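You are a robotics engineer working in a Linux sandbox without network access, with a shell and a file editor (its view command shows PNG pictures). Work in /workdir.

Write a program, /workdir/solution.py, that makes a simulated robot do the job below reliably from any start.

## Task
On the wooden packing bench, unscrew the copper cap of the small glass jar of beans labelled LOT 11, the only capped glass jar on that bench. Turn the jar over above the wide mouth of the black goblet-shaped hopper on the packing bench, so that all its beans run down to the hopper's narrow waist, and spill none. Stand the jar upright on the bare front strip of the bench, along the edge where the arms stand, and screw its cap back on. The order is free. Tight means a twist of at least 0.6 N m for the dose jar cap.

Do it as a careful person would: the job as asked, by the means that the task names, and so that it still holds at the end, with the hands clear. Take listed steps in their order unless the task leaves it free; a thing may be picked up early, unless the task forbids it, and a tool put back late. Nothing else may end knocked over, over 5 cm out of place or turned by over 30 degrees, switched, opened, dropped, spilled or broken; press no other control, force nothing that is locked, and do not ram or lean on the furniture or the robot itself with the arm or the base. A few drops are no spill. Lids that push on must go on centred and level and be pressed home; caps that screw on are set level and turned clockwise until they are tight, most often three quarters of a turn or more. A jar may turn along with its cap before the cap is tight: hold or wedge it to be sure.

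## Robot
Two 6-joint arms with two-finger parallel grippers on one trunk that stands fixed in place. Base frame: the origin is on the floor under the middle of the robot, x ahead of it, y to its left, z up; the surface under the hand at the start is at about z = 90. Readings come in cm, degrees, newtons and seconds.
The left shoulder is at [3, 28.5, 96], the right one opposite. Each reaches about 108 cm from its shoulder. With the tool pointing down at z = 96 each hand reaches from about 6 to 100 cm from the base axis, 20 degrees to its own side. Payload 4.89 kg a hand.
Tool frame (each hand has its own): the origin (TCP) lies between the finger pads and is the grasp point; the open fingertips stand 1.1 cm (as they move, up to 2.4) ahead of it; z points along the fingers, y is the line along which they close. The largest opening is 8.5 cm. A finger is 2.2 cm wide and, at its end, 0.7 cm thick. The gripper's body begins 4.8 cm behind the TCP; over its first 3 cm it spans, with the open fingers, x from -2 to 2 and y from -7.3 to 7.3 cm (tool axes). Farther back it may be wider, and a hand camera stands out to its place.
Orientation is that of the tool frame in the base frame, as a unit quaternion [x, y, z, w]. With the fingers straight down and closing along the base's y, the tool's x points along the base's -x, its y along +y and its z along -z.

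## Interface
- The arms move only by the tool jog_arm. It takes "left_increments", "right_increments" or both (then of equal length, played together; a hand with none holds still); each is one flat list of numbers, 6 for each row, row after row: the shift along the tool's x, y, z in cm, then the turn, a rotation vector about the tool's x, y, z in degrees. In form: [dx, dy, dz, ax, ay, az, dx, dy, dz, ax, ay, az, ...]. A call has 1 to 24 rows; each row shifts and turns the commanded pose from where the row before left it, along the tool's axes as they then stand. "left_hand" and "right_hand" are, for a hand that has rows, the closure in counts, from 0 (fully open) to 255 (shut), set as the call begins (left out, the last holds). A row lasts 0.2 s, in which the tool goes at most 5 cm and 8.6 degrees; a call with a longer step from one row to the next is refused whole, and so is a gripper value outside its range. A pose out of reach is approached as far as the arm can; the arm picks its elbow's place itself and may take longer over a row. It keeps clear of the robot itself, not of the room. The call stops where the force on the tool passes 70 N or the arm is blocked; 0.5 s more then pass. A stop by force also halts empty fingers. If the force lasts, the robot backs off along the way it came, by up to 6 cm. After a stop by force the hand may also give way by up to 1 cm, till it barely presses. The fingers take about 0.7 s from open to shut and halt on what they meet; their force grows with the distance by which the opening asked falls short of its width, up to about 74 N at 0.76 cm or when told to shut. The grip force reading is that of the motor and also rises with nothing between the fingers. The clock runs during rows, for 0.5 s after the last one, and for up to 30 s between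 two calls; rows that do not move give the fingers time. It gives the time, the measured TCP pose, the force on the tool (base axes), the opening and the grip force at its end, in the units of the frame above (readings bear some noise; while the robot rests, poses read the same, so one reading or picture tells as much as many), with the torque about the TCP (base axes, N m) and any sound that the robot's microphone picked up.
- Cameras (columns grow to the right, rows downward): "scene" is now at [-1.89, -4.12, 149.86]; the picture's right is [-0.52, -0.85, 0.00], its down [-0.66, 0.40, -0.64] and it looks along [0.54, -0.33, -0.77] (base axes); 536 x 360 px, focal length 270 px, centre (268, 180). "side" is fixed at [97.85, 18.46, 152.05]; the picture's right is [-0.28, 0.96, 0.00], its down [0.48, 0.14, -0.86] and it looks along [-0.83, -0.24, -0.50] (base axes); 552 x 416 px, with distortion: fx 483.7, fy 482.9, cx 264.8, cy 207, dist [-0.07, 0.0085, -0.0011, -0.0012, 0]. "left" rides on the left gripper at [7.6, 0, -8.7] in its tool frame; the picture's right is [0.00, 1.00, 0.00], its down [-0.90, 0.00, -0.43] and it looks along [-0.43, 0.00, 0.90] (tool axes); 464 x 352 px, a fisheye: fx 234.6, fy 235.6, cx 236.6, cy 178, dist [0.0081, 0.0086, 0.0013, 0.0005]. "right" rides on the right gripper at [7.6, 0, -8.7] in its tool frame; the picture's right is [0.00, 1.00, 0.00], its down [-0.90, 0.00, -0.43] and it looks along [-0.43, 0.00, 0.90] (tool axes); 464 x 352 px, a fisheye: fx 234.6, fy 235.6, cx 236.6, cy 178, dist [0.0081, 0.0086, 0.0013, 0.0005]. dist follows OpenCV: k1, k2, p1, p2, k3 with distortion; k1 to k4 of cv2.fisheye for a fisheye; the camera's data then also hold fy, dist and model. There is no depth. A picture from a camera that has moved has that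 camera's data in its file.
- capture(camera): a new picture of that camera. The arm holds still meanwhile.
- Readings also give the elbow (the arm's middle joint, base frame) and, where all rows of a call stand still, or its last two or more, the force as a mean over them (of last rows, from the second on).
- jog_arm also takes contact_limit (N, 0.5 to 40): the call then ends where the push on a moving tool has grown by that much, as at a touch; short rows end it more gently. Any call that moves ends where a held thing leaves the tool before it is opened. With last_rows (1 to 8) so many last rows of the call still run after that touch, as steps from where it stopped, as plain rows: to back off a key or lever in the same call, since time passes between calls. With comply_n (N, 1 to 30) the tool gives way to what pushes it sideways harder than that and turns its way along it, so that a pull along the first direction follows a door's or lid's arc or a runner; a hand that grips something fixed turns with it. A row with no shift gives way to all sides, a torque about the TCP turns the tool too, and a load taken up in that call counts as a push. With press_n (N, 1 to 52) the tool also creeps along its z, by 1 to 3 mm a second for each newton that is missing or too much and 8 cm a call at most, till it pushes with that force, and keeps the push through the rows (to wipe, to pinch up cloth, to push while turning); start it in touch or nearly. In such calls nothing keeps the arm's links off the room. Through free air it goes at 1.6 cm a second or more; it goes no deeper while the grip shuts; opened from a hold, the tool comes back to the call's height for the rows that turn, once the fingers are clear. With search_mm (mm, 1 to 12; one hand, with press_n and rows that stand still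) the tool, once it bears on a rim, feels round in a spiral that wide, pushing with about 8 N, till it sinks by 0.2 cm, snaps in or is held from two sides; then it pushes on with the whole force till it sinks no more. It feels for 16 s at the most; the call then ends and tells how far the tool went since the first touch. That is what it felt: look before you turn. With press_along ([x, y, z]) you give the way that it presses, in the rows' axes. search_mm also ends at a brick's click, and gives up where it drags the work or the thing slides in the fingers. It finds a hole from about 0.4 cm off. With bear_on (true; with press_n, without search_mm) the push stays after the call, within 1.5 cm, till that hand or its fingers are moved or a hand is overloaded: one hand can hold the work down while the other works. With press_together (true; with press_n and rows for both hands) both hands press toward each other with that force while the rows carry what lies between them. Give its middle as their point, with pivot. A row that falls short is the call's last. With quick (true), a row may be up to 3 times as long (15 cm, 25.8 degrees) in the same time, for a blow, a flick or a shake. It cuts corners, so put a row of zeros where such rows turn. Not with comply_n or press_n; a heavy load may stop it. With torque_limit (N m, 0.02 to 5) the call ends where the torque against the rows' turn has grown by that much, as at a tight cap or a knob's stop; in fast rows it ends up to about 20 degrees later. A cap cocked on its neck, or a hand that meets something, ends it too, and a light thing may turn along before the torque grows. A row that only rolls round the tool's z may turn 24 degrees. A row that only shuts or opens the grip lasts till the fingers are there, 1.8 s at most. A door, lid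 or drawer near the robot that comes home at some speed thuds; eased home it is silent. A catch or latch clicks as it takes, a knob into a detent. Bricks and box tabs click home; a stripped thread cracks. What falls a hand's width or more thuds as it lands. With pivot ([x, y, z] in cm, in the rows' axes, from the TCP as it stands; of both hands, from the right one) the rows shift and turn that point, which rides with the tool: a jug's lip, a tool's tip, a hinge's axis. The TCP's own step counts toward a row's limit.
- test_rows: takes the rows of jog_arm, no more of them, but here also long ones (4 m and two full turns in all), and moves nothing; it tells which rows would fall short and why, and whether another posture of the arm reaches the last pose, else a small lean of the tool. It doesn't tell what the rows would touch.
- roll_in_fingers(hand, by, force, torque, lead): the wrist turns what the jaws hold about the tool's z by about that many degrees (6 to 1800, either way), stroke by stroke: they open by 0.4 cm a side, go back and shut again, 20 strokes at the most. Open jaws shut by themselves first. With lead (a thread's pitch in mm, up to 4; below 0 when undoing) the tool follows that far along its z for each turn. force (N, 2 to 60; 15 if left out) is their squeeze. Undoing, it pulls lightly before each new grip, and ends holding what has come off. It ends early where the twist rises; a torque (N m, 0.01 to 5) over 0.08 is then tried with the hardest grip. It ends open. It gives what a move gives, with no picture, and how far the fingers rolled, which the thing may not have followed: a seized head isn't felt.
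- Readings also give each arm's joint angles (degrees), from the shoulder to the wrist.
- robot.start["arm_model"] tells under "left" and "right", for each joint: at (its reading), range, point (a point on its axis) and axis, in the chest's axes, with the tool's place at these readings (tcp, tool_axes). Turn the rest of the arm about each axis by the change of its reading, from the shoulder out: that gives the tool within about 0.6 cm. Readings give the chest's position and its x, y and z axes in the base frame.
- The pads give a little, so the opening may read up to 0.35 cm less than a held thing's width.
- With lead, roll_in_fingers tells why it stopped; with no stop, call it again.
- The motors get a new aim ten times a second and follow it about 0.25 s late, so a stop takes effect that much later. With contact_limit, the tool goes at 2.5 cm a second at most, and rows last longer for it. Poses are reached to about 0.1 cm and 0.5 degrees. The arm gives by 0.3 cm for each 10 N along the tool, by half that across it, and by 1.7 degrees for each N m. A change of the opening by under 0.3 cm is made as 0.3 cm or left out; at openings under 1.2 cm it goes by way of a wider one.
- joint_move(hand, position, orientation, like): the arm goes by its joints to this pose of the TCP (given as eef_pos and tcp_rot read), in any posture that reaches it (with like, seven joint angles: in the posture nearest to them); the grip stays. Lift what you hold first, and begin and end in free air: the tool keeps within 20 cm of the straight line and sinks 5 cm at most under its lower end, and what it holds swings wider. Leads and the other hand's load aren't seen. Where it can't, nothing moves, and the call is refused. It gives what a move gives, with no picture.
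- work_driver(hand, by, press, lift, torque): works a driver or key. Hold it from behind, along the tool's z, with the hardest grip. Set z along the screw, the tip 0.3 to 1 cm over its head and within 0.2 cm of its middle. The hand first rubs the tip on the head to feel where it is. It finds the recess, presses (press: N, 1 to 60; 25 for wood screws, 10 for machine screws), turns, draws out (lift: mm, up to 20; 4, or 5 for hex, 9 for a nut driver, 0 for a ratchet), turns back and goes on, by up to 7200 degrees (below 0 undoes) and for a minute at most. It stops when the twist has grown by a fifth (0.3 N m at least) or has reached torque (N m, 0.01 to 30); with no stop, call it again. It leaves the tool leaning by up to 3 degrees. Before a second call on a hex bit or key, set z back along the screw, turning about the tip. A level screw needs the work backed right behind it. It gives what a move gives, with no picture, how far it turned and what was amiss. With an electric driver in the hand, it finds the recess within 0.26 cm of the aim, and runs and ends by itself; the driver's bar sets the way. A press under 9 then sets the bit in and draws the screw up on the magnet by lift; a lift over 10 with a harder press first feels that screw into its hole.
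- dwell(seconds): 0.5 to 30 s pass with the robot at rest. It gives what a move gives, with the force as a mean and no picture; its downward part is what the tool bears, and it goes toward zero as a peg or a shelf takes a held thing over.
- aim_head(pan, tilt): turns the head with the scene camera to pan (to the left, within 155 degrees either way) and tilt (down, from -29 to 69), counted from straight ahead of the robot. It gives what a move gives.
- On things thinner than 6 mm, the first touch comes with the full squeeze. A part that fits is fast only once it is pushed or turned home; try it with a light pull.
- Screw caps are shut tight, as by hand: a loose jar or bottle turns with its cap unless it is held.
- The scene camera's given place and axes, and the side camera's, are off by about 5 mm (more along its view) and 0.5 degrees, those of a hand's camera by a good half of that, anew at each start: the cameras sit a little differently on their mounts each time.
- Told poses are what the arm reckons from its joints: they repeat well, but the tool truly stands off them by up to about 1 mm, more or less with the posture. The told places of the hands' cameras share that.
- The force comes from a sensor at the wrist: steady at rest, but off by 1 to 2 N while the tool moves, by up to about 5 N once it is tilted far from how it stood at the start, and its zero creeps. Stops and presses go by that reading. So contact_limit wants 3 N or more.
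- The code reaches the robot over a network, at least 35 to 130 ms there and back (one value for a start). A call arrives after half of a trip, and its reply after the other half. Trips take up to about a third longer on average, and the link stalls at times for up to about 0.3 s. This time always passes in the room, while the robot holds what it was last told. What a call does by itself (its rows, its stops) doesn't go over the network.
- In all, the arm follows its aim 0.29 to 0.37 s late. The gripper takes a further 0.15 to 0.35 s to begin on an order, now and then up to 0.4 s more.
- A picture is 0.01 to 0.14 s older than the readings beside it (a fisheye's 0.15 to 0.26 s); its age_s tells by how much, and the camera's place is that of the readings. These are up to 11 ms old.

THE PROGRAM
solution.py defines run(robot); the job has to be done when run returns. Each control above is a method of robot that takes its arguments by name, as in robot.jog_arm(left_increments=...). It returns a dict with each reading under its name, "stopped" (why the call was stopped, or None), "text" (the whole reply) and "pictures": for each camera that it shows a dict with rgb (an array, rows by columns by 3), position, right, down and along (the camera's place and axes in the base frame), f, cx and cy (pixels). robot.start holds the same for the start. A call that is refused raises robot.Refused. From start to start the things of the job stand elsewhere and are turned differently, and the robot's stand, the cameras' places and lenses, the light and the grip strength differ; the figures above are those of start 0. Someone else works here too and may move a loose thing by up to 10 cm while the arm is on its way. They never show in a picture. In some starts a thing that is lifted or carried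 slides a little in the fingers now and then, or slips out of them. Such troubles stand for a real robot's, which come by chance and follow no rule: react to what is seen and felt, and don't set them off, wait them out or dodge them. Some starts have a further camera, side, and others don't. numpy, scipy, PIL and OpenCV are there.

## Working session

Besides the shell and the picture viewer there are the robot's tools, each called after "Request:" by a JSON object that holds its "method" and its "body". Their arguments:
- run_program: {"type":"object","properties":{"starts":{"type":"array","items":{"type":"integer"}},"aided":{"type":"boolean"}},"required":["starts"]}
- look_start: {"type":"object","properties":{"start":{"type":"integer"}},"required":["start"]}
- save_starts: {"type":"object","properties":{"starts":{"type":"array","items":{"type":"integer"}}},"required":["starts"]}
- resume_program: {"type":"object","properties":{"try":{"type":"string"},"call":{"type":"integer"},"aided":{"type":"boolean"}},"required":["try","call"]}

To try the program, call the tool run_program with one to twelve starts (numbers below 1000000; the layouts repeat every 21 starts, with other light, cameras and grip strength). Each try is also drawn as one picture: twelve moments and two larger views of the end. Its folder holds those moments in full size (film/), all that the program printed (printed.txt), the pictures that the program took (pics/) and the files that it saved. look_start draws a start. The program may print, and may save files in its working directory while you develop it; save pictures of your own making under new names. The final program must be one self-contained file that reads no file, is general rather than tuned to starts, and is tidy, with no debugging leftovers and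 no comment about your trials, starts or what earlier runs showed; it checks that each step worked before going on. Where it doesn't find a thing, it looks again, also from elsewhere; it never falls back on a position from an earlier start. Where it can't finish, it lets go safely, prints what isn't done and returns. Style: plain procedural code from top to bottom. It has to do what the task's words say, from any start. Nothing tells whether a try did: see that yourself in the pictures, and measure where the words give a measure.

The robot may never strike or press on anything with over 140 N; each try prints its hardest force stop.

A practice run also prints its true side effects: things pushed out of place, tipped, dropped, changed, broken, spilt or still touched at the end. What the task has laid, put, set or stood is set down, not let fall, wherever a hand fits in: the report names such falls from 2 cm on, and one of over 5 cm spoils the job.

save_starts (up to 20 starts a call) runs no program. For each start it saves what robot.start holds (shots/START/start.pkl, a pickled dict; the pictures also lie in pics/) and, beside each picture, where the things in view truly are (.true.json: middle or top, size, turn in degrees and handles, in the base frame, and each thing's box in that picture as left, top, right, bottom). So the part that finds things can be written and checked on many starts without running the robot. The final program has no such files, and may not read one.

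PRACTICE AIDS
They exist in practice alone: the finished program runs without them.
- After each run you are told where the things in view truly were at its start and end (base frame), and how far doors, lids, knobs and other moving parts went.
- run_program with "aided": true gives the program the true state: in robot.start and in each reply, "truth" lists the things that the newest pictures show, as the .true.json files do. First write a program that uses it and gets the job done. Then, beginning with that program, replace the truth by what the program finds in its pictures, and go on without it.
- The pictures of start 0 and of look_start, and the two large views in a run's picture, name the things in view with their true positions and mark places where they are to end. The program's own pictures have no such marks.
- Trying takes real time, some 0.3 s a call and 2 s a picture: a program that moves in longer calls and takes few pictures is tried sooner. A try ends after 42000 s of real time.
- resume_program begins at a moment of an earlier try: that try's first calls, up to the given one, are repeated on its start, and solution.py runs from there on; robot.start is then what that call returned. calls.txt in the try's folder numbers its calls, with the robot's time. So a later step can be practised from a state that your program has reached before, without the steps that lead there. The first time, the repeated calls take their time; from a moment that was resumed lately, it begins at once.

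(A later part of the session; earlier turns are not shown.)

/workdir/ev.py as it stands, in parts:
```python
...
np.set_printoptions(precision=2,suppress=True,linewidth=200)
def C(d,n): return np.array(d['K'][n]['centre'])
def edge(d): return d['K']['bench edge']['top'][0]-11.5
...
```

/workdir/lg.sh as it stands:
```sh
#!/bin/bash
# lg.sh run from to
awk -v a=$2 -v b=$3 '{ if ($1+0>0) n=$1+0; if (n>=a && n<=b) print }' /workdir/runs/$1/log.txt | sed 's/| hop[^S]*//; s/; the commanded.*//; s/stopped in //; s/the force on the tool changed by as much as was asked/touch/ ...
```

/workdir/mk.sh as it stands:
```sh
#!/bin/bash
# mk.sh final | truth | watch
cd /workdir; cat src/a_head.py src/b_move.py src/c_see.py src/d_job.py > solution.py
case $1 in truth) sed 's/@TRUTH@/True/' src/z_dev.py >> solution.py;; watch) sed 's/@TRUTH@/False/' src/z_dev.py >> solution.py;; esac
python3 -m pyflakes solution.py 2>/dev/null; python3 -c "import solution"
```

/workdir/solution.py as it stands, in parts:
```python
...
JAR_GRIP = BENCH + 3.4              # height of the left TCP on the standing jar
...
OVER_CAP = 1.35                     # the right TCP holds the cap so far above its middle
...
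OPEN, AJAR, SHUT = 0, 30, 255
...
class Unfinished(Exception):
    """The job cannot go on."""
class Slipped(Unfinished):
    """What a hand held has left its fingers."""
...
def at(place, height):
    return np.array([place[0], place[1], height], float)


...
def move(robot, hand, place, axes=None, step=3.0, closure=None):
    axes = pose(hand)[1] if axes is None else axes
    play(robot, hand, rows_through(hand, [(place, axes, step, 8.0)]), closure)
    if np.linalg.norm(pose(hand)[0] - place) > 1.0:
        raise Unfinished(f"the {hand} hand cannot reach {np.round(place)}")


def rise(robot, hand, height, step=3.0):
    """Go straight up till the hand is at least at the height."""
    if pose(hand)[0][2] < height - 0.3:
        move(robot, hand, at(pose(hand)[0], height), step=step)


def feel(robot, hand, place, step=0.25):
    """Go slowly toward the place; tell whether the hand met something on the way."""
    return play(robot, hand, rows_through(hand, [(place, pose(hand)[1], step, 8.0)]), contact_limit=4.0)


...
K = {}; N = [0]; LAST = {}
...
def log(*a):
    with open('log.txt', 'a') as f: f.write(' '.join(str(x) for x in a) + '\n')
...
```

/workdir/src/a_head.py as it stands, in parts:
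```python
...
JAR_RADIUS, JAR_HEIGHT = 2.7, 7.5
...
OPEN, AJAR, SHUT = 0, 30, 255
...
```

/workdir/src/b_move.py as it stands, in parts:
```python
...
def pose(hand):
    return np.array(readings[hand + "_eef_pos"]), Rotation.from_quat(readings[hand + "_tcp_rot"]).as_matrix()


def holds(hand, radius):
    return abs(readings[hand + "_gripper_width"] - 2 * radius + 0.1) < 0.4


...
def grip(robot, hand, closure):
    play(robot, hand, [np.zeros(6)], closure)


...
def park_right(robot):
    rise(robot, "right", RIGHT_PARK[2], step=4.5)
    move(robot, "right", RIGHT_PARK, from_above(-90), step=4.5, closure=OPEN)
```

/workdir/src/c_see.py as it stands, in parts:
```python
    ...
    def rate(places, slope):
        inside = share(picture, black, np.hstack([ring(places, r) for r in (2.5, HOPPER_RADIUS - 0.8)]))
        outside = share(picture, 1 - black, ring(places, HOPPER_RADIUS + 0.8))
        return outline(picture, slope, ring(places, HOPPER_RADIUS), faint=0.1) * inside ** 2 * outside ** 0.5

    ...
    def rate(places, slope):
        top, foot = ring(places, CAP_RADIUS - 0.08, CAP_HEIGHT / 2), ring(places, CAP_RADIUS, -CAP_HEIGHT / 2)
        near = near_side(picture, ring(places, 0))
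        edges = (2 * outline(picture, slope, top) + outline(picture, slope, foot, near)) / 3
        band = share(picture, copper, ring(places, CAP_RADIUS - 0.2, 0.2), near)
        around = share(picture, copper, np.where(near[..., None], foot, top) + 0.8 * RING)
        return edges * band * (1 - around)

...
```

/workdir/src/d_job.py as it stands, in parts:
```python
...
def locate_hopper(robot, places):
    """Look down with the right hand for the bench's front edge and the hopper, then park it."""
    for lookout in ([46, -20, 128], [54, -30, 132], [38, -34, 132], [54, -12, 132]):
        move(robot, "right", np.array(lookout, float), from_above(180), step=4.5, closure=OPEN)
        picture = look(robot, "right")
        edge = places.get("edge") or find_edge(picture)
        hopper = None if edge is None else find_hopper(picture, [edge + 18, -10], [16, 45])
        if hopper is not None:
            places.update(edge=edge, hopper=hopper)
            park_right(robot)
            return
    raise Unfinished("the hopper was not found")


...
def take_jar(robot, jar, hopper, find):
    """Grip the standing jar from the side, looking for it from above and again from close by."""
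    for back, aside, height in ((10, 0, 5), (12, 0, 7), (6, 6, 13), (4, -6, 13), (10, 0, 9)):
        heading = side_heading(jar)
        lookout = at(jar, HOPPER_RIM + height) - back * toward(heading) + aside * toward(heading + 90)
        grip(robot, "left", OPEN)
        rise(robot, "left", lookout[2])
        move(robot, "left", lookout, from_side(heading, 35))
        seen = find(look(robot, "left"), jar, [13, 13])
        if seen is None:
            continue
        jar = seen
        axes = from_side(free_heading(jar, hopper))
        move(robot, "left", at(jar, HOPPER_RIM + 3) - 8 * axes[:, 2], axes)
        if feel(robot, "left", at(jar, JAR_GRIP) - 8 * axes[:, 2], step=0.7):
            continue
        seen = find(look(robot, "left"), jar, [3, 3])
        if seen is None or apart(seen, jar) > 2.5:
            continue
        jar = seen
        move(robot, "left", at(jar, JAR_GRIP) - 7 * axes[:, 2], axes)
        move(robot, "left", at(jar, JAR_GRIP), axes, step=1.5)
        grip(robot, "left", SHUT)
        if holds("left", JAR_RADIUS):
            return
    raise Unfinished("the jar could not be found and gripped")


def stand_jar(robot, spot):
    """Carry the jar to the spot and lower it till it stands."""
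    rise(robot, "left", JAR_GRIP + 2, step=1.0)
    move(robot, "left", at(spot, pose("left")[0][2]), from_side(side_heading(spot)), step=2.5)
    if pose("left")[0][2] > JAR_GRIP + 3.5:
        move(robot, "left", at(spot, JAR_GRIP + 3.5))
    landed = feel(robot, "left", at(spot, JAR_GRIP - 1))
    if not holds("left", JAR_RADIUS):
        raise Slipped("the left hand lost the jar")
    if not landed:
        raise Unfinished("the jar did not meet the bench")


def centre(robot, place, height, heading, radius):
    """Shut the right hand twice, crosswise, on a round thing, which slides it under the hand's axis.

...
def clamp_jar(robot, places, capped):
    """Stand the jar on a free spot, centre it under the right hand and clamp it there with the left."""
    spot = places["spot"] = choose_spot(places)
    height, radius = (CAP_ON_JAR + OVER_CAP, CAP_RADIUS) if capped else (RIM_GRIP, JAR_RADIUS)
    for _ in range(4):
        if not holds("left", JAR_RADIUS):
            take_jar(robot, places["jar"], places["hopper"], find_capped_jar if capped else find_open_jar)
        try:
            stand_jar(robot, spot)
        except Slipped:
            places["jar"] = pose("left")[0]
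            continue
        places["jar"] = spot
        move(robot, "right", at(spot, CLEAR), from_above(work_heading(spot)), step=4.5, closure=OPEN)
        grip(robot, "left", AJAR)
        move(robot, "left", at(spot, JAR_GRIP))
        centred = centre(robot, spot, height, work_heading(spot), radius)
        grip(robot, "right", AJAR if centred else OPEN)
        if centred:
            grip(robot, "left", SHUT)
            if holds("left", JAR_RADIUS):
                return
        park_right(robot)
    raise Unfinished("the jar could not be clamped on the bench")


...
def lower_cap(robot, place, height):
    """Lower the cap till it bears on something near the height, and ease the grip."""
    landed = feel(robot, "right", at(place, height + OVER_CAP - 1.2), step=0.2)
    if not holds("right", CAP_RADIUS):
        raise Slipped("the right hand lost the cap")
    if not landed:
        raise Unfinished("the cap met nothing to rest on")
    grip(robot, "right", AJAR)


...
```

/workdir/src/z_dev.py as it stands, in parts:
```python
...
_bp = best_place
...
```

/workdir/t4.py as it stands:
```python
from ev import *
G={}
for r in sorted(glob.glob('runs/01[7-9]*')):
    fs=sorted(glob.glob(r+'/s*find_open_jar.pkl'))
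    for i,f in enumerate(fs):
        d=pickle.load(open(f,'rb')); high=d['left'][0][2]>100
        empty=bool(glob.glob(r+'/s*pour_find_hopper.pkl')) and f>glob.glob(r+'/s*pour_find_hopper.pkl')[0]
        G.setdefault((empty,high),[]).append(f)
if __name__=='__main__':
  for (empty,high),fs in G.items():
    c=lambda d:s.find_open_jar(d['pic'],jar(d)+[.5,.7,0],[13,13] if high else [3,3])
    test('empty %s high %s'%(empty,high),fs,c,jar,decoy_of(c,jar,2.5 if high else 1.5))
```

```bash
cd /workdir && python3 - <<'EOF'
d=open('src/d_job.py').read()
d=d.replace('''    for _ in range(4):
        if not holds("left", JAR_RADIUS):
            take_jar(''','''    for _ in range(4):
        park_right(robot)
        if not holds("left", JAR_RADIUS):
            take_jar(''')
d=d.replace('''            places["jar"] = pose("left")[0]
            continue
''','''            places["jar"] = pose("left")[0]
            grip(robot, "left", OPEN)
            continue
''')
d=d.replace('''            if holds("left", JAR_RADIUS):
                return
        park_right(robot)
''','''            if holds("left", JAR_RADIUS):
                return
''')
d=d.replace('''            places.update(edge=edge, hopper=hopper)
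            park_right(robot)
''','''            places.update(edge=edge, hopper=hopper)
            park_right(robot)
''')
open('src/d_job.py','w').write(d)
e=open('ev.py').read()
e=e.replace("def C(d,n)","""_bp = s.best_place
def _best_place(picture, rate, guess, reach, least):
    top = [0]
    def rate2(places, slope):
        r = rate(places, slope); top[:] = r.max(), places[r.argmax()]; return r
    out = _bp(picture, rate2, guess, reach, least); _best_place.last = tuple(top); return out
s.best_place=_best_place
def C(d,n)""",1)
open('ev.py','w').write(e)
EOF
./mk.sh final; python3 t4.py; ./mk.sh watch
```

```text
   BAD runs/017_start42/s08_take_jar_find_open_jar.pkl [ 1.03 -0.16] 0.85
   BAD runs/017_start46/s08_take_jar_find_open_jar.pkl [0.99 0.47] 0.85
   BAD runs/017_start46/s15_take_jar_find_open_jar.pkl [1.03 0.27] 0.86
   BAD runs/017_start49/s08_take_jar_find_open_jar.pkl [ 0.95 -0.69] 0.8
   BAD runs/017_start50/s08_take_jar_find_open_jar.pkl [1.26 0.17] 0.9
   BAD runs/017_start51/s08_take_jar_find_open_jar.pkl [ 1.27 -0.17] 0.85
empty False high True 15 err mean [0.63 0.02] sd [0.42 0.29] max 1.28 score [0.8  0.81 0.82] ..0.99 decoy [0.46 0.47 0.48] 0.1s
empty False high False 15 err mean [-0.26  0.12] sd [0.33 0.26] max 0.79 score [0.93 0.94 1.03] ..1.15 decoy [0.86 0.88 0.88] 0.1s
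empty True high True 6 err mean [ 0.35 -0.04] sd [0.36 0.32] max 0.94 score [0.76 0.77 0.77] ..0.82 decoy [0.29 0.3  0.46] 0.1s
empty True high False 6 err mean [0.14 0.  ] sd [0.46 0.34] max 0.90 score [0.7  0.71 0.74] ..0.84 decoy [0.54 0.57 0.59] 0.1s
```

Request:
{"method": "run_program", "body": {"starts": [43,44,46,47,52,53,54,55], "aided": true}}

```text
start 43: the program ran to its end; ended at 238 s after 120 calls; force stops 0; side effects: none; picture: runs/018_start43/film.png
truly, at the start (base frame, cm): single dose jar middle [43.0, 10.0, 93.7], turned 90.0 degrees; spare hopper middle [43.0, -13.2, 97.5], turned -99.0 degrees; bench edge top [37.5, 5.0, 90.0], turned -90.0 degrees; dose jar cap middle [43.0, 10.0, 97.1], turned 90.0 degrees; decaf stamp middle [55.0, -25.0, 93.5], turned -90.0 degrees; index card middle [58.0, -9.0, 90.1], turned -87.0 degrees
truly, at the end (base frame, cm): single dose jar middle [35.2, 8.0, 93.7], turned 85.0 degrees; spare hopper middle [43.0, -13.2, 97.5], turned -99.0 degrees; bench edge top [37.5, 5.0, 90.0], turned -90.0 degrees; dose jar cap middle [35.2, 8.0, 97.1], turned -113.0 degrees; dosing cup middle [61.0, 15.0, 93.3], turned -90.0 degrees; passed stamp middle [55.0, -32.5, 93.5], turned -90.0 degrees; index card middle [58.0, -9.0, 90.1], turned -87.0 degrees; sample pouch middle [62.0, -63.0, 90.6]; caddy tin middle [69.0, 3.0, 96.0], turned -90.0 degrees; decaf stamp middle [55.0, -25.0, 93.5], turned -90.0 degrees
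Done.

start 44: the program ran to its end; ended at 277 s after 141 calls; force stops 0; side effects: none; picture: runs/018_start44/film.png
truly, at the start (base frame, cm): single dose jar middle [48.0, 10.0, 93.7], turned 90.0 degrees; spare hopper middle [40.9, -19.3, 97.5], turned 30.0 degrees; bench edge top [42.5, 5.0, 90.0], turned -90.0 degrees; dose jar cap middle [48.0, 10.0, 97.1], turned 90.0 degrees
truly, at the end (base frame, cm): single dose jar middle [40.3, 7.9, 93.7], turned 85.0 degrees; spare hopper middle [40.9, -19.3, 97.5], turned 30.0 degrees; bench edge top [42.5, 5.0, 90.0], turned -90.0 degrees; dose jar cap middle [40.3, 7.9, 97.1], turned -124.0 degrees; dosing cup middle [66.0, 15.0, 93.3], turned -90.0 degrees; index card middle [63.0, -9.0, 90.1], turned -87.0 degrees; passed stamp middle [60.0, -32.5, 93.5], turned -90.0 degrees; caddy tin middle [74.0, 3.0, 96.0], turned -90.0 degrees
Done.

start 46: the program ran to its end; ended at 236 s after 119 calls; force stops 0; side effects: none; picture: runs/018_start46/film.png
truly, at the start (base frame, cm): single dose jar middle [43.0, 10.0, 93.7], turned 90.0 degrees; spare hopper middle [43.8, -3.5, 97.5], turned 163.0 degrees; bench edge top [37.5, 5.0, 90.0], turned -90.0 degrees; dose jar cap middle [43.0, 10.0, 97.1], turned 90.0 degrees; index card middle [58.0, -9.0, 90.1], turned -87.0 degrees; decaf stamp middle [55.0, -25.0, 93.5], turned -90.0 degrees; caddy tin middle [69.0, 3.0, 96.0], turned -90.0 degrees; dosing cup middle [61.0, 15.0, 93.3], turned -90.0 degrees
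truly, at the end (base frame, cm): single dose jar middle [34.9, 16.4, 93.7], turned 102.0 degrees; spare hopper middle [43.8, -3.5, 97.5], turned 163.0 degrees; bench edge top [37.5, 5.0, 90.0], turned -90.0 degrees; dose jar cap middle [34.9, 16.4, 97.1], turned -93.0 degrees; dosing cup middle [61.0, 15.0, 93.3], turned -90.0 degrees; passed stamp middle [55.0, -32.5, 93.5], turned -90.0 degrees; sample pouch middle [62.0, -63.0, 90.6]; probe thermometer middle [54.9, 34.3, 90.9], turned -100.0 degrees; decaf stamp middle [55.0, -25.0, 93.5], turned -90.0 degrees
Done.

start 47: the program ran to its end; ended at 239 s after 120 calls; force stops 0; side effects: none; picture: runs/018_start47/film.png
truly, at the start (base frame, cm): single dose jar middle [48.0, 15.0, 93.7], turned 90.0 degrees; spare hopper middle [37.0, -0.7, 97.5], turned -116.0 degrees; bench edge top [42.5, 10.0, 90.0], turned -90.0 degrees; dose jar cap middle [48.0, 15.0, 97.1], turned 90.0 degrees; decaf stamp middle [60.0, -20.0, 93.5], turned -90.0 degrees; index card middle [63.0, -4.0, 90.1], turned -87.0 degrees; passed stamp middle [60.0, -27.5, 93.5], turned -90.0 degrees
truly, at the end (base frame, cm): single dose jar middle [40.0, 18.6, 93.7], turned 106.0 degrees; spare hopper middle [37.0, -0.7, 97.5], turned -116.0 degrees; bench edge top [42.5, 10.0, 90.0], turned -90.0 degrees; dose jar cap middle [40.0, 18.6, 97.1], turned -102.0 degrees; dosing cup middle [66.0, 20.0, 93.3], turned -90.0 degrees; probe thermometer middle [59.9, 39.3, 90.9], turned -100.0 degrees; index card middle [63.0, -4.0, 90.1], turned -87.0 degrees; sample pouch middle [67.0, -58.0, 90.6]
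Done.

start 52: the program ran to its end; ended at 242 s after 120 calls; force stops 0; side effects: none; picture: runs/018_start52/film.png
truly, at the start (base frame, cm): single dose jar middle [48.0, 10.0, 93.7], turned 90.0 degrees; spare hopper middle [49.6, -24.0, 97.5], turned -176.0 degrees; bench edge top [42.5, 5.0, 90.0], turned -90.0 degrees; dose jar cap middle [48.0, 10.0, 97.1], turned 90.0 degrees; dosing cup middle [66.0, 15.0, 93.3], turned -90.0 degrees; probe thermometer middle [59.9, 34.3, 90.9], turned -100.0 degrees
truly, at the end (base frame, cm): single dose jar middle [39.4, 8.0, 93.7], turned 85.0 degrees; spare hopper middle [49.6, -24.0, 97.5], turned -176.0 degrees; bench edge top [42.5, 5.0, 90.0], turned -90.0 degrees; dose jar cap middle [39.4, 8.0, 97.1], turned -115.0 degrees; dosing cup middle [66.0, 15.0, 93.3], turned -90.0 degrees; passed stamp middle [60.0, -32.5, 93.5], turned -90.0 degrees; index card middle [63.0, -9.0, 90.1], turned -87.0 degrees
Done.

start 53: the program ran to its end; ended at 249 s after 120 calls; force stops 0; side effects: none; picture: runs/018_start53/film.png
truly, at the start (base frame, cm): single dose jar middle [48.0, 5.0, 93.7], turned 90.0 degrees; spare hopper middle [39.0, -13.1, 97.5], turned 100.0 degrees; bench edge top [42.5, 0.0, 90.0], turned -90.0 degrees; dose jar cap middle [48.0, 5.0, 97.1], turned 90.0 degrees; decaf stamp middle [60.0, -30.0, 93.5], turned -90.0 degrees; index card middle [63.0, -14.0, 90.1], turned -87.0 degrees; passed stamp middle [60.0, -37.5, 93.5], turned -90.0 degrees; dosing cup middle [66.0, 10.0, 93.3], turned -90.0 degrees
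truly, at the end (base frame, cm): single dose jar middle [39.5, 8.0, 93.7], turned 85.0 degrees; spare hopper middle [39.0, -13.1, 97.5], turned 100.0 degrees; bench edge top [42.5, 0.0, 90.0], turned -90.0 degrees; dose jar cap middle [39.5, 8.0, 97.1], turned -112.0 degrees; dosing cup middle [66.0, 10.0, 93.3], turned -90.0 degrees; passed stamp middle [60.0, -37.5, 93.5], turned -90.0 degrees; probe thermometer middle [59.9, 29.3, 90.9], turned -100.0 degrees; decaf stamp middle [60.0, -30.0, 93.5], turned -90.0 degrees
Done.

start 54: the program ran to its end; ended at 227 s after 120 calls; force stops 0; side effects: none; picture: runs/018_start54/film.png
truly, at the start (base frame, cm): single dose jar middle [43.0, 5.0, 93.7], turned 90.0 degrees; spare hopper middle [44.0, -15.4, 97.5], turned -147.0 degrees; bench edge top [37.5, 0.0, 90.0], turned -90.0 degrees; dose jar cap middle [43.0, 5.0, 97.1], turned 90.0 degrees; decaf stamp middle [55.0, -30.0, 93.5], turned -90.0 degrees; passed stamp middle [55.0, -37.5, 93.5], turned -90.0 degrees; index card middle [58.0, -14.0, 90.1], turned -87.0 degrees; dosing cup middle [61.0, 10.0, 93.3], turned -90.0 degrees; caddy tin middle [69.0, -2.0, 96.0], turned -90.0 degrees
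truly, at the end (base frame, cm): single dose jar middle [35.3, 8.0, 93.7], turned 87.0 degrees; spare hopper middle [44.0, -15.4, 97.5], turned -147.0 degrees; bench edge top [37.5, 0.0, 90.0], turned -90.0 degrees; dose jar cap middle [35.3, 8.0, 97.1], turned -109.0 degrees; passed stamp middle [55.0, -37.5, 93.5], turned -90.0 degrees; dosing cup middle [61.0, 10.0, 93.3], turned -90.0 degrees; decaf stamp middle [55.0, -30.0, 93.5], turned -90.0 degrees; probe thermometer middle [54.9, 29.3, 90.9], turned -100.0 degrees; sample pouch middle [62.0, -68.0, 90.6]; ink pad middle [67.0, -42.0, 90.8], turned -90.0 degrees; index card middle [58.0, -14.0, 90.1], turned -87.0 degrees
Done.

start 55: the program ran to its end; ended at 237 s after 120 calls; force stops 0; side effects: none; picture: runs/018_start55/film.png
truly, at the start (base frame, cm): single dose jar middle [53.0, 10.0, 93.7], turned 90.0 degrees; spare hopper middle [41.2, -22.1, 97.5], turned -56.0 degrees; bench edge top [47.5, 5.0, 90.0], turned -90.0 degrees; dose jar cap middle [53.0, 10.0, 97.1], turned 90.0 degrees
truly, at the end (base frame, cm): single dose jar middle [44.5, 8.0, 93.7], turned 86.0 degrees; spare hopper middle [41.2, -22.1, 97.5], turned -56.0 degrees; bench edge top [47.5, 5.0, 90.0], turned -90.0 degrees; dose jar cap middle [44.5, 8.0, 97.1], turned -117.0 degrees; dosing cup middle [71.0, 15.0, 93.3], turned -90.0 degrees; index card middle [68.0, -9.0, 90.1], turned -87.0 degrees
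Done.
```

```bash
cd /workdir && ls runs | tail -9 && python3 slides.py runs/018 0.3 | grep -v "PRINT Done" | cut -c1-220; grep -h SEE runs/018*/log.txt | awk '{k=$3" "$4; s=$NF; if(!(k in mn)||s<mn[k])mn[k]=s; n[k]++; if($5=="None")no[k]++} END{for(k in n)print k,n[k],"min",mn[k],"none",no[k]+0}'
```

```text
017_start51
018_start43
018_start44
018_start46
018_start47
018_start52
018_start53
018_start54
018_start55
runs/018_start43/log.txt
  92 t182.1 move<rise<seat_cap<close_jar:  cap [47.1, 8.2, 100.0] y69.0 t1 rel [-0.02  0.04  1.02] w6.21  <- [ 0.03 -0.04  1.38]
  93 t185.0 move<seat_cap<close_jar:  cap [35.3, 7.9, 100.3] y153.0 t1 rel [-0.01  0.05  0.67] w6.21  <- [-0.02  0.04  1.02]
runs/018_start44/log.txt
  18 t30.6 move<stand_jar<clamp_jar<open_jar:  jar [39.7, 8.1, 94.2] y87.0 t10 rel [-1.36  0.07 -0.13] w5.11  <- [0.44 0.06 0.1 ]
  38 t69.7 move<rise<stand_jar<clamp_jar<open_jar:  jar [39.4, 9.6, 94.1] y79.0 t8 rel [-1.27  0.04  0.25] w5.32  <- [ 0.45 -0.01  0.15]
  80 t155.6 pour<empty_jar:  jar [36.7, -23.1, 111.8] y94.0 t41 rel [-0.83  0.08 -0.58] w5.08  <- [ 0.35 -0.02 -0.25]
  89 t180.7 move<stand_jar<clamp_jar<empty_jar:  jar [39.3, 8.4, 96.1] y85.0 t7 rel [-1.06  0.   -0.7 ] w5.08  <- [-0.78 -0.01 -0.56]
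runs/018_start46/log.txt
  62 t124.9 pour<empty_jar:  jar [44.4, -4.9, 113.7] y-140.0 t147 rel [ 0.38  0.06 -0.27] w5.13  <- [ 0.07  0.03 -0.13]
  68 t138.5 move<stand_jar<clamp_jar<empty_jar:  jar [34.5, 16.3, 97.1] y103.0 t1 rel [ 0.02  0.04 -0.53] w5.13  <- [ 0.41 -0.02 -0.3 ]
  92 t181.6 move<rise<seat_cap<close_jar:  cap [46.6, 16.2, 100.0] y73.0 t0 rel [-0.02  0.03  0.99] w6.21  <- [-0.03 -0.08  1.4 ]
runs/018_start47/log.txt
  59 t115.4 pour<empty_jar:  jar [33.7, -5.2, 112.0] y100.0 t42 rel [-0.22  0.04 -0.33] w5.12  <- [ 0.24  0.01 -0.18]
  67 t137.9 move<stand_jar<clamp_jar<empty_jar:  jar [39.5, 18.6, 113.7] y106.0 t3 rel [-0.5   0.02 -0.4 ] w5.12  <- [-0.2  -0.01 -0.35]
runs/018_start52/log.txt
  59 t118.1 pour<empty_jar:  jar [45.5, -28.5, 112.1] y97.0 t42 rel [-0.07  0.02 -0.39] w5.13  <- [ 0.32  0.04 -0.12]
  61 t123.8 pour<empty_jar:  jar [46.6, -29.3, 111.2] y164.0 t87 rel [-0.41  0.04 -0.7 ] w5.07  <- [-0.07  0.02 -0.39]
  65 t137.5 pour<empty_jar:  jar [47.4, -25.2, 114.1] y72.0 t6 rel [-0.24 -0.01 -1.02] w5.07  <- [-0.36  0.06 -0.71]
runs/018_start53/log.txt
  59 t120.8 pour<empty_jar:  jar [34.8, -17.0, 111.9] y95.0 t42 rel [-0.22 -0.09 -0.38] w5.12  <- [ 0.28  0.   -0.12]
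runs/018_start54/log.txt
runs/018_start55/log.txt
  59 t114.5 pour<empty_jar:  jar [37.2, -26.2, 112.1] y92.0 t42 rel [-0.03  0.02 -0.24] w5.11  <- [ 0.42 -0.02 -0.07]
locate_cap find_cap 16 min 0.63 none 0
locate_jar find_capped_jar 8 min 0.78 none 0
locate_hopper find_hopper 16 min 0.59 none 0
run find_capped_jar 8 min 0.65 none 0
take_jar find_capped_jar 18 min 0.53 none 0
pour find_hopper 8 min 0.35 none 0
locate_hopper find_edge 8 min 0.00 none 0
empty_jar beans_left 8 min 0.35 none 0
```

View /workdir/runs/018_start44/film.png

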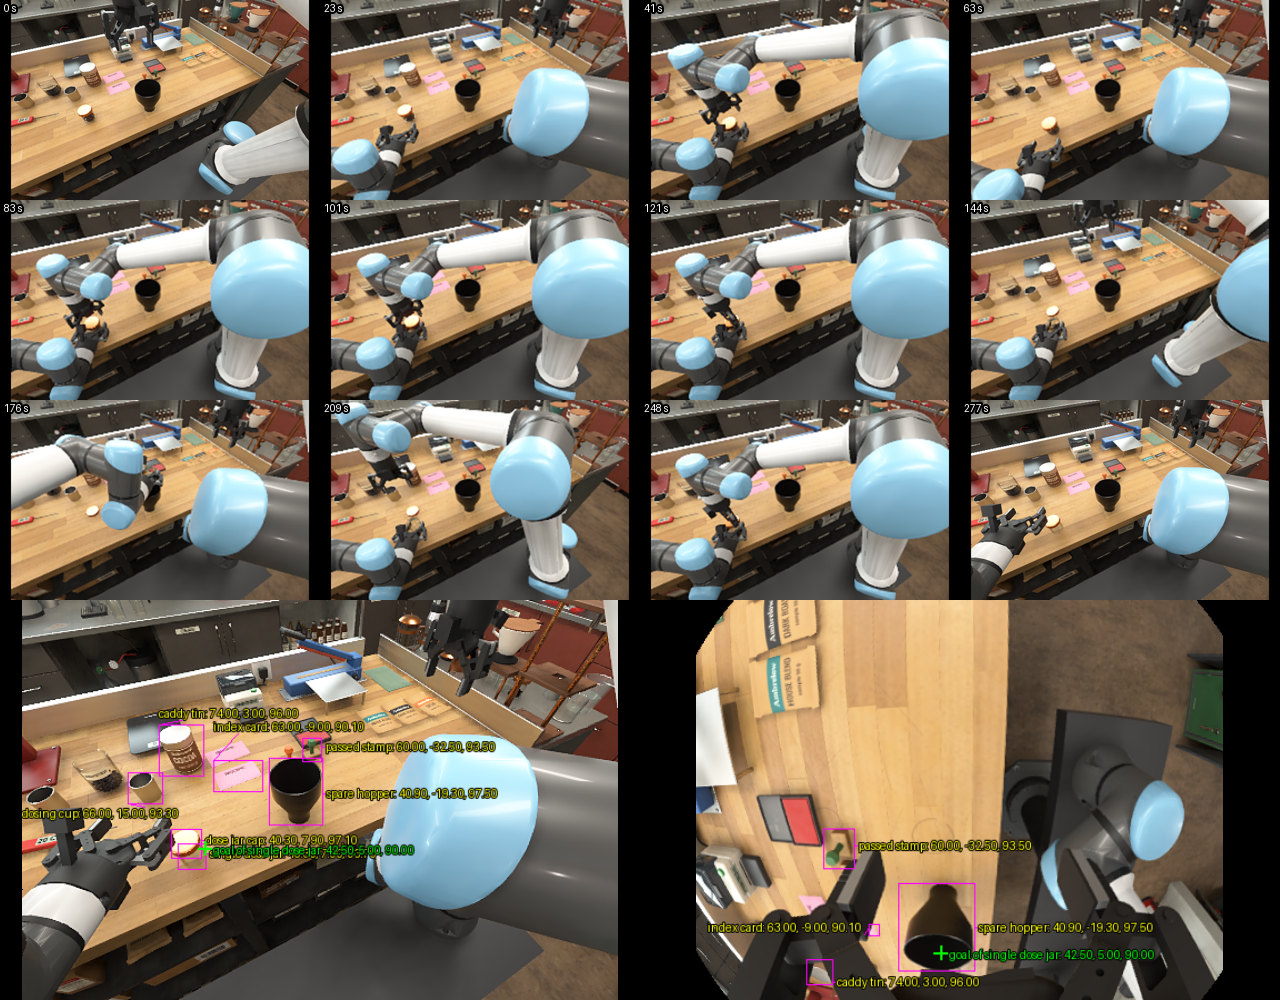

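```bash
cd /workdir && ./lg.sh 018_start44 10 46 j | sed 's/<open_jar//; s/<clamp_jar//' | cut -c1-200; grep -h "SEE.*take_jar" runs/018*/log.txt
```

```text
11 t16.3 move<take_jar l [ 40.14  12.59 110.33] F [0.8, 3.1, 4.7] Tz -0.4  | jar [48.0, 10.0, 93.7] y90.0 t0 w8.50 
12 t22.9 feel<take_jar l [40.32 12.53 95.8 ] F [-0.1, 3.1, 4.6] Tz -0.34  | jar [48.0, 10.0, 93.7] y90.0 t0 w8.50 
  SEE 5 take_jar find_capped_jar [47.85 10.32 97.1 ] err [-0.15  0.32] score 0.61
14 t23.9 move<take_jar l [41.4  12.32 95.38] F [-0.3, 3.6, 4.6] Tz -0.4  | jar [48.0, 10.0, 93.7] y90.0 t0 rel [0.41 0.23 7.18] w8.50 
15 t25.6 move<take_jar l [47.92 10.31 93.36] F [0.2, 3.0, 4.1] Tz -0.36  | jar [48.0, 10.0, 93.7] y90.0 t0 rel [0.37 0.27 0.06] w8.50 
16 t27.8 grip<take_jar l [47.91 10.32 93.36] F [0.6, 3.5, 4.3] Tz -0.4  | jar [48.1, 10.2, 93.8] y91.0 t0 rel [0.48 0.06 0.08] w5.11 
17 t29.1 move<rise<stand_jar l [47.9  10.32 95.41] F [1.1, 3.1, 3.1] Tz -0.4  | jar [48.1, 10.2, 95.8] y91.0 t0 rel [0.44 0.06 0.1 ] w5.11 
18 t30.6 move<stand_jar l [40.21  7.97 95.46] F [1.2, 3.1, 2.8] Tz -0.4  | jar [39.7, 8.1, 94.2] y87.0 t10 rel [-1.36  0.07 -0.13] w5.11 
19 t31.7 feel<stand_jar l [40.25  7.97 95.43] F [0.8, 2.9, 3.7] Tz -0.36  | jar [39.8, 8.1, 94.2] y87.0 t10 rel [-1.31  0.05 -0.09] w5.11 STOP row 3 (left hand): touch
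20 t36.1 move r [ 40.4    7.96 113.93] F [-0.5, 0.1, 0.4] Tz 0.0  | jar [39.7, 8.1, 94.2] y87.0 t10 rel [-1.34  0.09 -0.17] w5.11 
21 t37.6 grip l [40.25  7.97 95.43] F [0.8, 3.2, 3.1] Tz -0.38  | jar [39.7, 9.3, 94.0] y75.0 t7 rel [-1.66 -1.02 -0.55] w7.53 
22 t38.6 move l [40.26  7.99 93.43] F [0.8, 2.7, 4.1] Tz -0.33  | jar [39.8, 9.3, 93.7] y77.0 t0 rel [-0.01 -1.04 -0.96] w7.53 
23 t41.4 move<centre r [ 40.23   8.02 101.49] F [-0.1, 0.6, 0.4] Tz 0.01  | jar [39.8, 9.3, 93.7] y77.0 t0 rel [ 0.   -1.03 -0.96] w7.53 
24 t43.6 feel<centre r [40.26  8.04 98.82] F [0.0, -0.3, 1.6] Tz 0.01  | jar [39.7, 9.3, 93.8] y77.0 t0 rel [ 0.07 -0.99 -1.08] w7.53 STOP row 7 (right hand): touch
25 t44.5 grip r [40.2   7.96 98.83] F [-0.1, 0.4, 1.2] Tz 0.02  | jar [39.7, 9.3, 93.7] y77.0 t0 rel [-0.03 -0.99 -1.05] w7.53 
26 t46.5 move<rise<park_right r [ 40.14   8.08 122.  ] F [0.2, 0.4, 0.3] Tz 0.01  | jar [39.7, 9.3, 93.7] y77.0 t0 rel [-0.02 -0.99 -1.05] w7.53 
27 t50.2 move<park_right r [ 36.16 -51.95 121.98] F [-0.1, 0.1, 0.7] Tz 0.02  | jar [39.7, 9.3, 93.7] y77.0 t0 rel [-0.03 -1.01 -1.06] w7.53 
28 t51.5 grip<take_jar l [40.26  7.99 93.42] F [0.5, 3.6, 4.7] Tz -0.42  | jar [39.7, 9.3, 93.7] y77.0 t0 rel [-0.03 -1.   -1.05] w8.50 
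29 t53.4 move<rise<take_jar l [ 40.19   7.97 109.99] F [1.2, 2.2, 4.3] Tz -0.3  | jar [39.7, 9.3, 93.7] y77.0 t0 w8.50 
30 t54.9 move<take_jar l [ 31.   11.8 110. ] F [0.8, 1.9, 2.8] Tz -0.21  | jar [39.7, 9.3, 93.7] y77.0 t0 w8.50 
  SEE 6 take_jar find_capped_jar [39.37  9.66 97.1 ] err [-0.33  0.36] score 0.69
32 t56.5 move<take_jar l [ 32.09  12.18 110.31] F [1.4, 2.9, 3.5] Tz -0.36  | jar [39.7, 9.3, 93.7] y77.0 t0 w8.50 
33 t63.1 feel<take_jar l [32.26 12.12 95.81] F [0.5, 2.8, 4.4] Tz -0.34  | jar [39.7, 9.3, 93.7] y77.0 t0 w8.50 
  SEE 7 take_jar find_capped_jar [39.54  9.57 97.1 ] err [-0.16  0.27] score 0.53
35 t64.1 move<take_jar l [33.22 11.77 95.4 ] F [0.7, 2.8, 4.3] Tz -0.34  | jar [39.7, 9.3, 93.7] y77.0 t0 rel [0.38 0.23 7.13] w8.50 
36 t65.8 move<take_jar l [39.54  9.58 93.39] F [-0.5, 3.0, 3.9] Tz -0.3  | jar [39.7, 9.3, 93.7] y77.0 t0 rel [0.37 0.21 0.14] w8.50 
37 t68.6 grip<take_jar l [39.54  9.58 93.41] F [0.1, 3.2, 4.5] Tz -0.34  | jar [39.8, 9.5, 93.8] y78.0 t0 rel [ 0.45 -0.01  0.15] w5.32 
38 t69.7 move<rise<stand_jar l [39.54  9.59 95.39] F [0.4, 3.0, 3.4] Tz -0.34  | jar [39.4, 9.6, 94.1] y79.0 t8 rel [-1.27  0.04  0.25] w5.32 
39 t70.6 move<stand_jar l [40.23  7.95 95.37] F [0.3, 3.9, 4.7] Tz -0.42  | jar [40.1, 8.0, 94.1] y76.0 t8 rel [-1.26  0.    0.24] w5.32 
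40 t71.7 feel<stand_jar l [40.23  7.95 95.37] F [0.3, 3.2, 4.9] Tz -0.35  | jar [40.1, 8.0, 94.1] y76.0 t8 rel [-1.26  0.    0.24] w5.32 STOP row 3 (left hand): touch
41 t76.1 move r [ 40.26   8.01 114.08] F [0.2, -0.1, 0.3] Tz 0.02  | jar [40.1, 8.0, 94.1] y76.0 t8 rel [-1.25  0.02  0.25] w5.32 
42 t77.6 grip l [40.22  7.97 95.37] F [0.0, 3.5, 4.8] Tz -0.38  | jar [39.5, 8.2, 93.7] y77.0 t0 rel [-1.82  0.06 -0.24] w7.49 
43 t78.5 move l [40.24  7.96 93.37] F [0.4, 2.9, 3.9] Tz -0.33  | jar [39.5, 8.2, 93.7] y77.0 t0 rel [ 0.09  0.06 -0.84] w7.49 
44 t80.5 move<centre r [ 40.23   7.97 101.55] F [-0.1, 0.7, 0.6] Tz 0.01  | jar [39.5, 8.2, 93.7] y77.0 t0 rel [ 0.09  0.06 -0.83] w7.49 
45 t82.6 feel<centre r [40.23  8.   98.43] F [0.3, 0.4, 0.7] Tz 0.01  | jar [39.5, 8.2, 93.7] y77.0 t0 rel [ 0.09  0.06 -0.83] w7.49 
46 t84.7 grip<centre r [40.24  7.97 98.49] F [0.0, 0.5, 1.1] Tz 0.02  | jar [39.7, 7.7, 93.7] y77.0 t0 rel [ 0.2   0.45 -0.47] w7.49 
  SEE 4 take_jar find_capped_jar [43.06 10.36 97.1 ] err [0.06 0.36] score 0.68
  SEE 5 take_jar find_capped_jar [43.   10.15 97.1 ] err [-0.    0.15] score 0.72
  SEE 4 take_jar find_capped_jar [47.44 10.32 97.1 ] err [-0.56  0.32] score 0.64
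  SEE 5 take_jar find_capped_jar [47.85 10.32 97.1 ] err [-0.15  0.32] score 0.61
  SEE 6 take_jar find_capped_jar [39.37  9.66 97.1 ] err [-0.33  0.36] score 0.69
  SEE 7 take_jar find_capped_jar [39.54  9.57 97.1 ] err [-0.16  0.27] score 0.53
  SEE 4 take_jar find_capped_jar [43.15 10.39 97.1 ] err [0.15 0.39] score 0.73
  SEE 5 take_jar find_capped_jar [42.89 10.3  97.1 ] err [-0.11  0.3 ] score 0.74
  SEE 4 take_jar find_capped_jar [47.69 15.03 97.1 ] err [-0.31  0.03] score 0.67
  SEE 5 take_jar find_capped_jar [47.33 15.08 97.1 ] err [-0.67  0.08] score 0.68
  SEE 4 take_jar find_capped_jar [48.24  9.72 97.1 ] err [ 0.24 -0.28] score 0.64
  SEE 5 take_jar find_capped_jar [48.45  9.63 97.1 ] err [ 0.45 -0.37] score 0.66
  SEE 4 take_jar find_capped_jar [48.35  4.57 97.1 ] err [ 0.35 -0.43] score 0.68
  SEE 5 take_jar find_capped_jar [48.29  4.57 97.1 ] err [ 0.29 -0.43] score 0.72
  SEE 4 take_jar find_capped_jar [43.02  5.06 97.1 ] err [0.02 0.06] score 0.73
  SEE 5 take_jar find_capped_jar [42.97  4.9  97.1 ] err [-0.03 -0.1 ] score 0.75
  SEE 4 take_jar find_capped_jar [53.25 10.37 97.1 ] err [0.25 0.37] score 0.70
  SEE 5 take_jar find_capped_jar [53.14 10.17 97.1 ] err [0.14 0.17] score 0.73
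```

```bash
cd /workdir && python3 - <<'EOF'
d=open('src/d_job.py').read()
d=d.replace('''    """Carry the jar to the spot and lower it till it stands."""''','''    """Carry the jar to the spot, lower it till it stands and grip it anew at the usual height."""''')
d=d.replace('''feel(robot, "left", at(spot, JAR_GRIP - 1))''','''feel(robot, "left", at(spot, JAR_GRIP - 2.5))''')
d=d.replace('''        raise Unfinished("the jar did not meet the bench")
''','''        raise Unfinished("the jar did not meet the bench")
    grip(robot, "left", AJAR)
    move(robot, "left", at(spot, JAR_GRIP))
    grip(robot, "left", SHUT)
''')
d=d.replace('''        grip(robot, "left", AJAR)
        move(robot, "left", at(spot, JAR_GRIP))
        centred''','''        grip(robot, "left", AJAR)
        centred''')
d=d.replace("height + OVER_CAP - 1.2), step=0.2)","height + OVER_CAP - 2.5), step=0.25)")
open('src/d_job.py','w').write(d)
EOF
cat > src/z_faults.py <<'EOF'


# ======== practice-only faults
SCEN = {(43.0, -13.2): 'lift', (40.9, -19.3): 'carry', (43.8, -3.5): 'pick', (37.0, -0.7): 'offseat', (49.6, -24.0): 'emptyslip', (39.0, -13.1): 'back', (44.0, -15.4): 'offseat2', (41.2, -22.1): 'giveup'}
def scen(name):
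    if SCEN.get(tuple(K['spare hopper']['centre'][:2])) == name and name not in LAST:
        LAST[name] = 1; log('PRINT FAULT', name); return True
def drop(robot, hand):
    grip(robot, hand, OPEN); raise Slipped('forced')
_lay, _seat, _stand, _pour, _lower = lay_cap, seat_cap, stand_jar, pour, lower_cap
def lay_cap(robot, rest):
    if scen('lift'): drop(robot, 'right')
    if scen('carry'): move(robot, 'right', pose('right')[0] + [6.5, 1, 0]); drop(robot, 'right')
    _lay(robot, rest)
def seat_cap(robot, spot):
    if scen('pick'): rise(robot, 'right', 94.5); drop(robot, 'right')
    if scen('back'): rise(robot, 'right', 100.5); move(robot, 'right', at(spot + [7, -2], 100.5)); move(robot, 'right', at(spot + [7, -2], 95)) if 0 else None; drop(robot, 'right')
    _seat(robot, spot)
def lower_cap(robot, place, height):
    if height > 95:
        for n, off in (('offseat', [0.8, 0.6, 0]), ('offseat2', [-0.4, 0.4, 0])):
            if scen(n): place = (at(place, 0) + off)[:2]; move(robot, 'right', at(place, pose('right')[0][2]))
    _lower(robot, place, height)
def pour(robot, hopper, sure):
    if scen('giveup'): rise(robot, 'left', 112); raise Unfinished('forced')
    _pour(robot, hopper, sure)
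    if scen('emptyslip'):
        move(robot, 'left', at([42, 4], 114)); move(robot, 'left', at([42, 4], 94.8)); drop(robot, 'left')
EOF
./mk.sh watch; cat src/z_faults.py >> solution.py; python3 -c "import solution"
```

```text
(no output)
```

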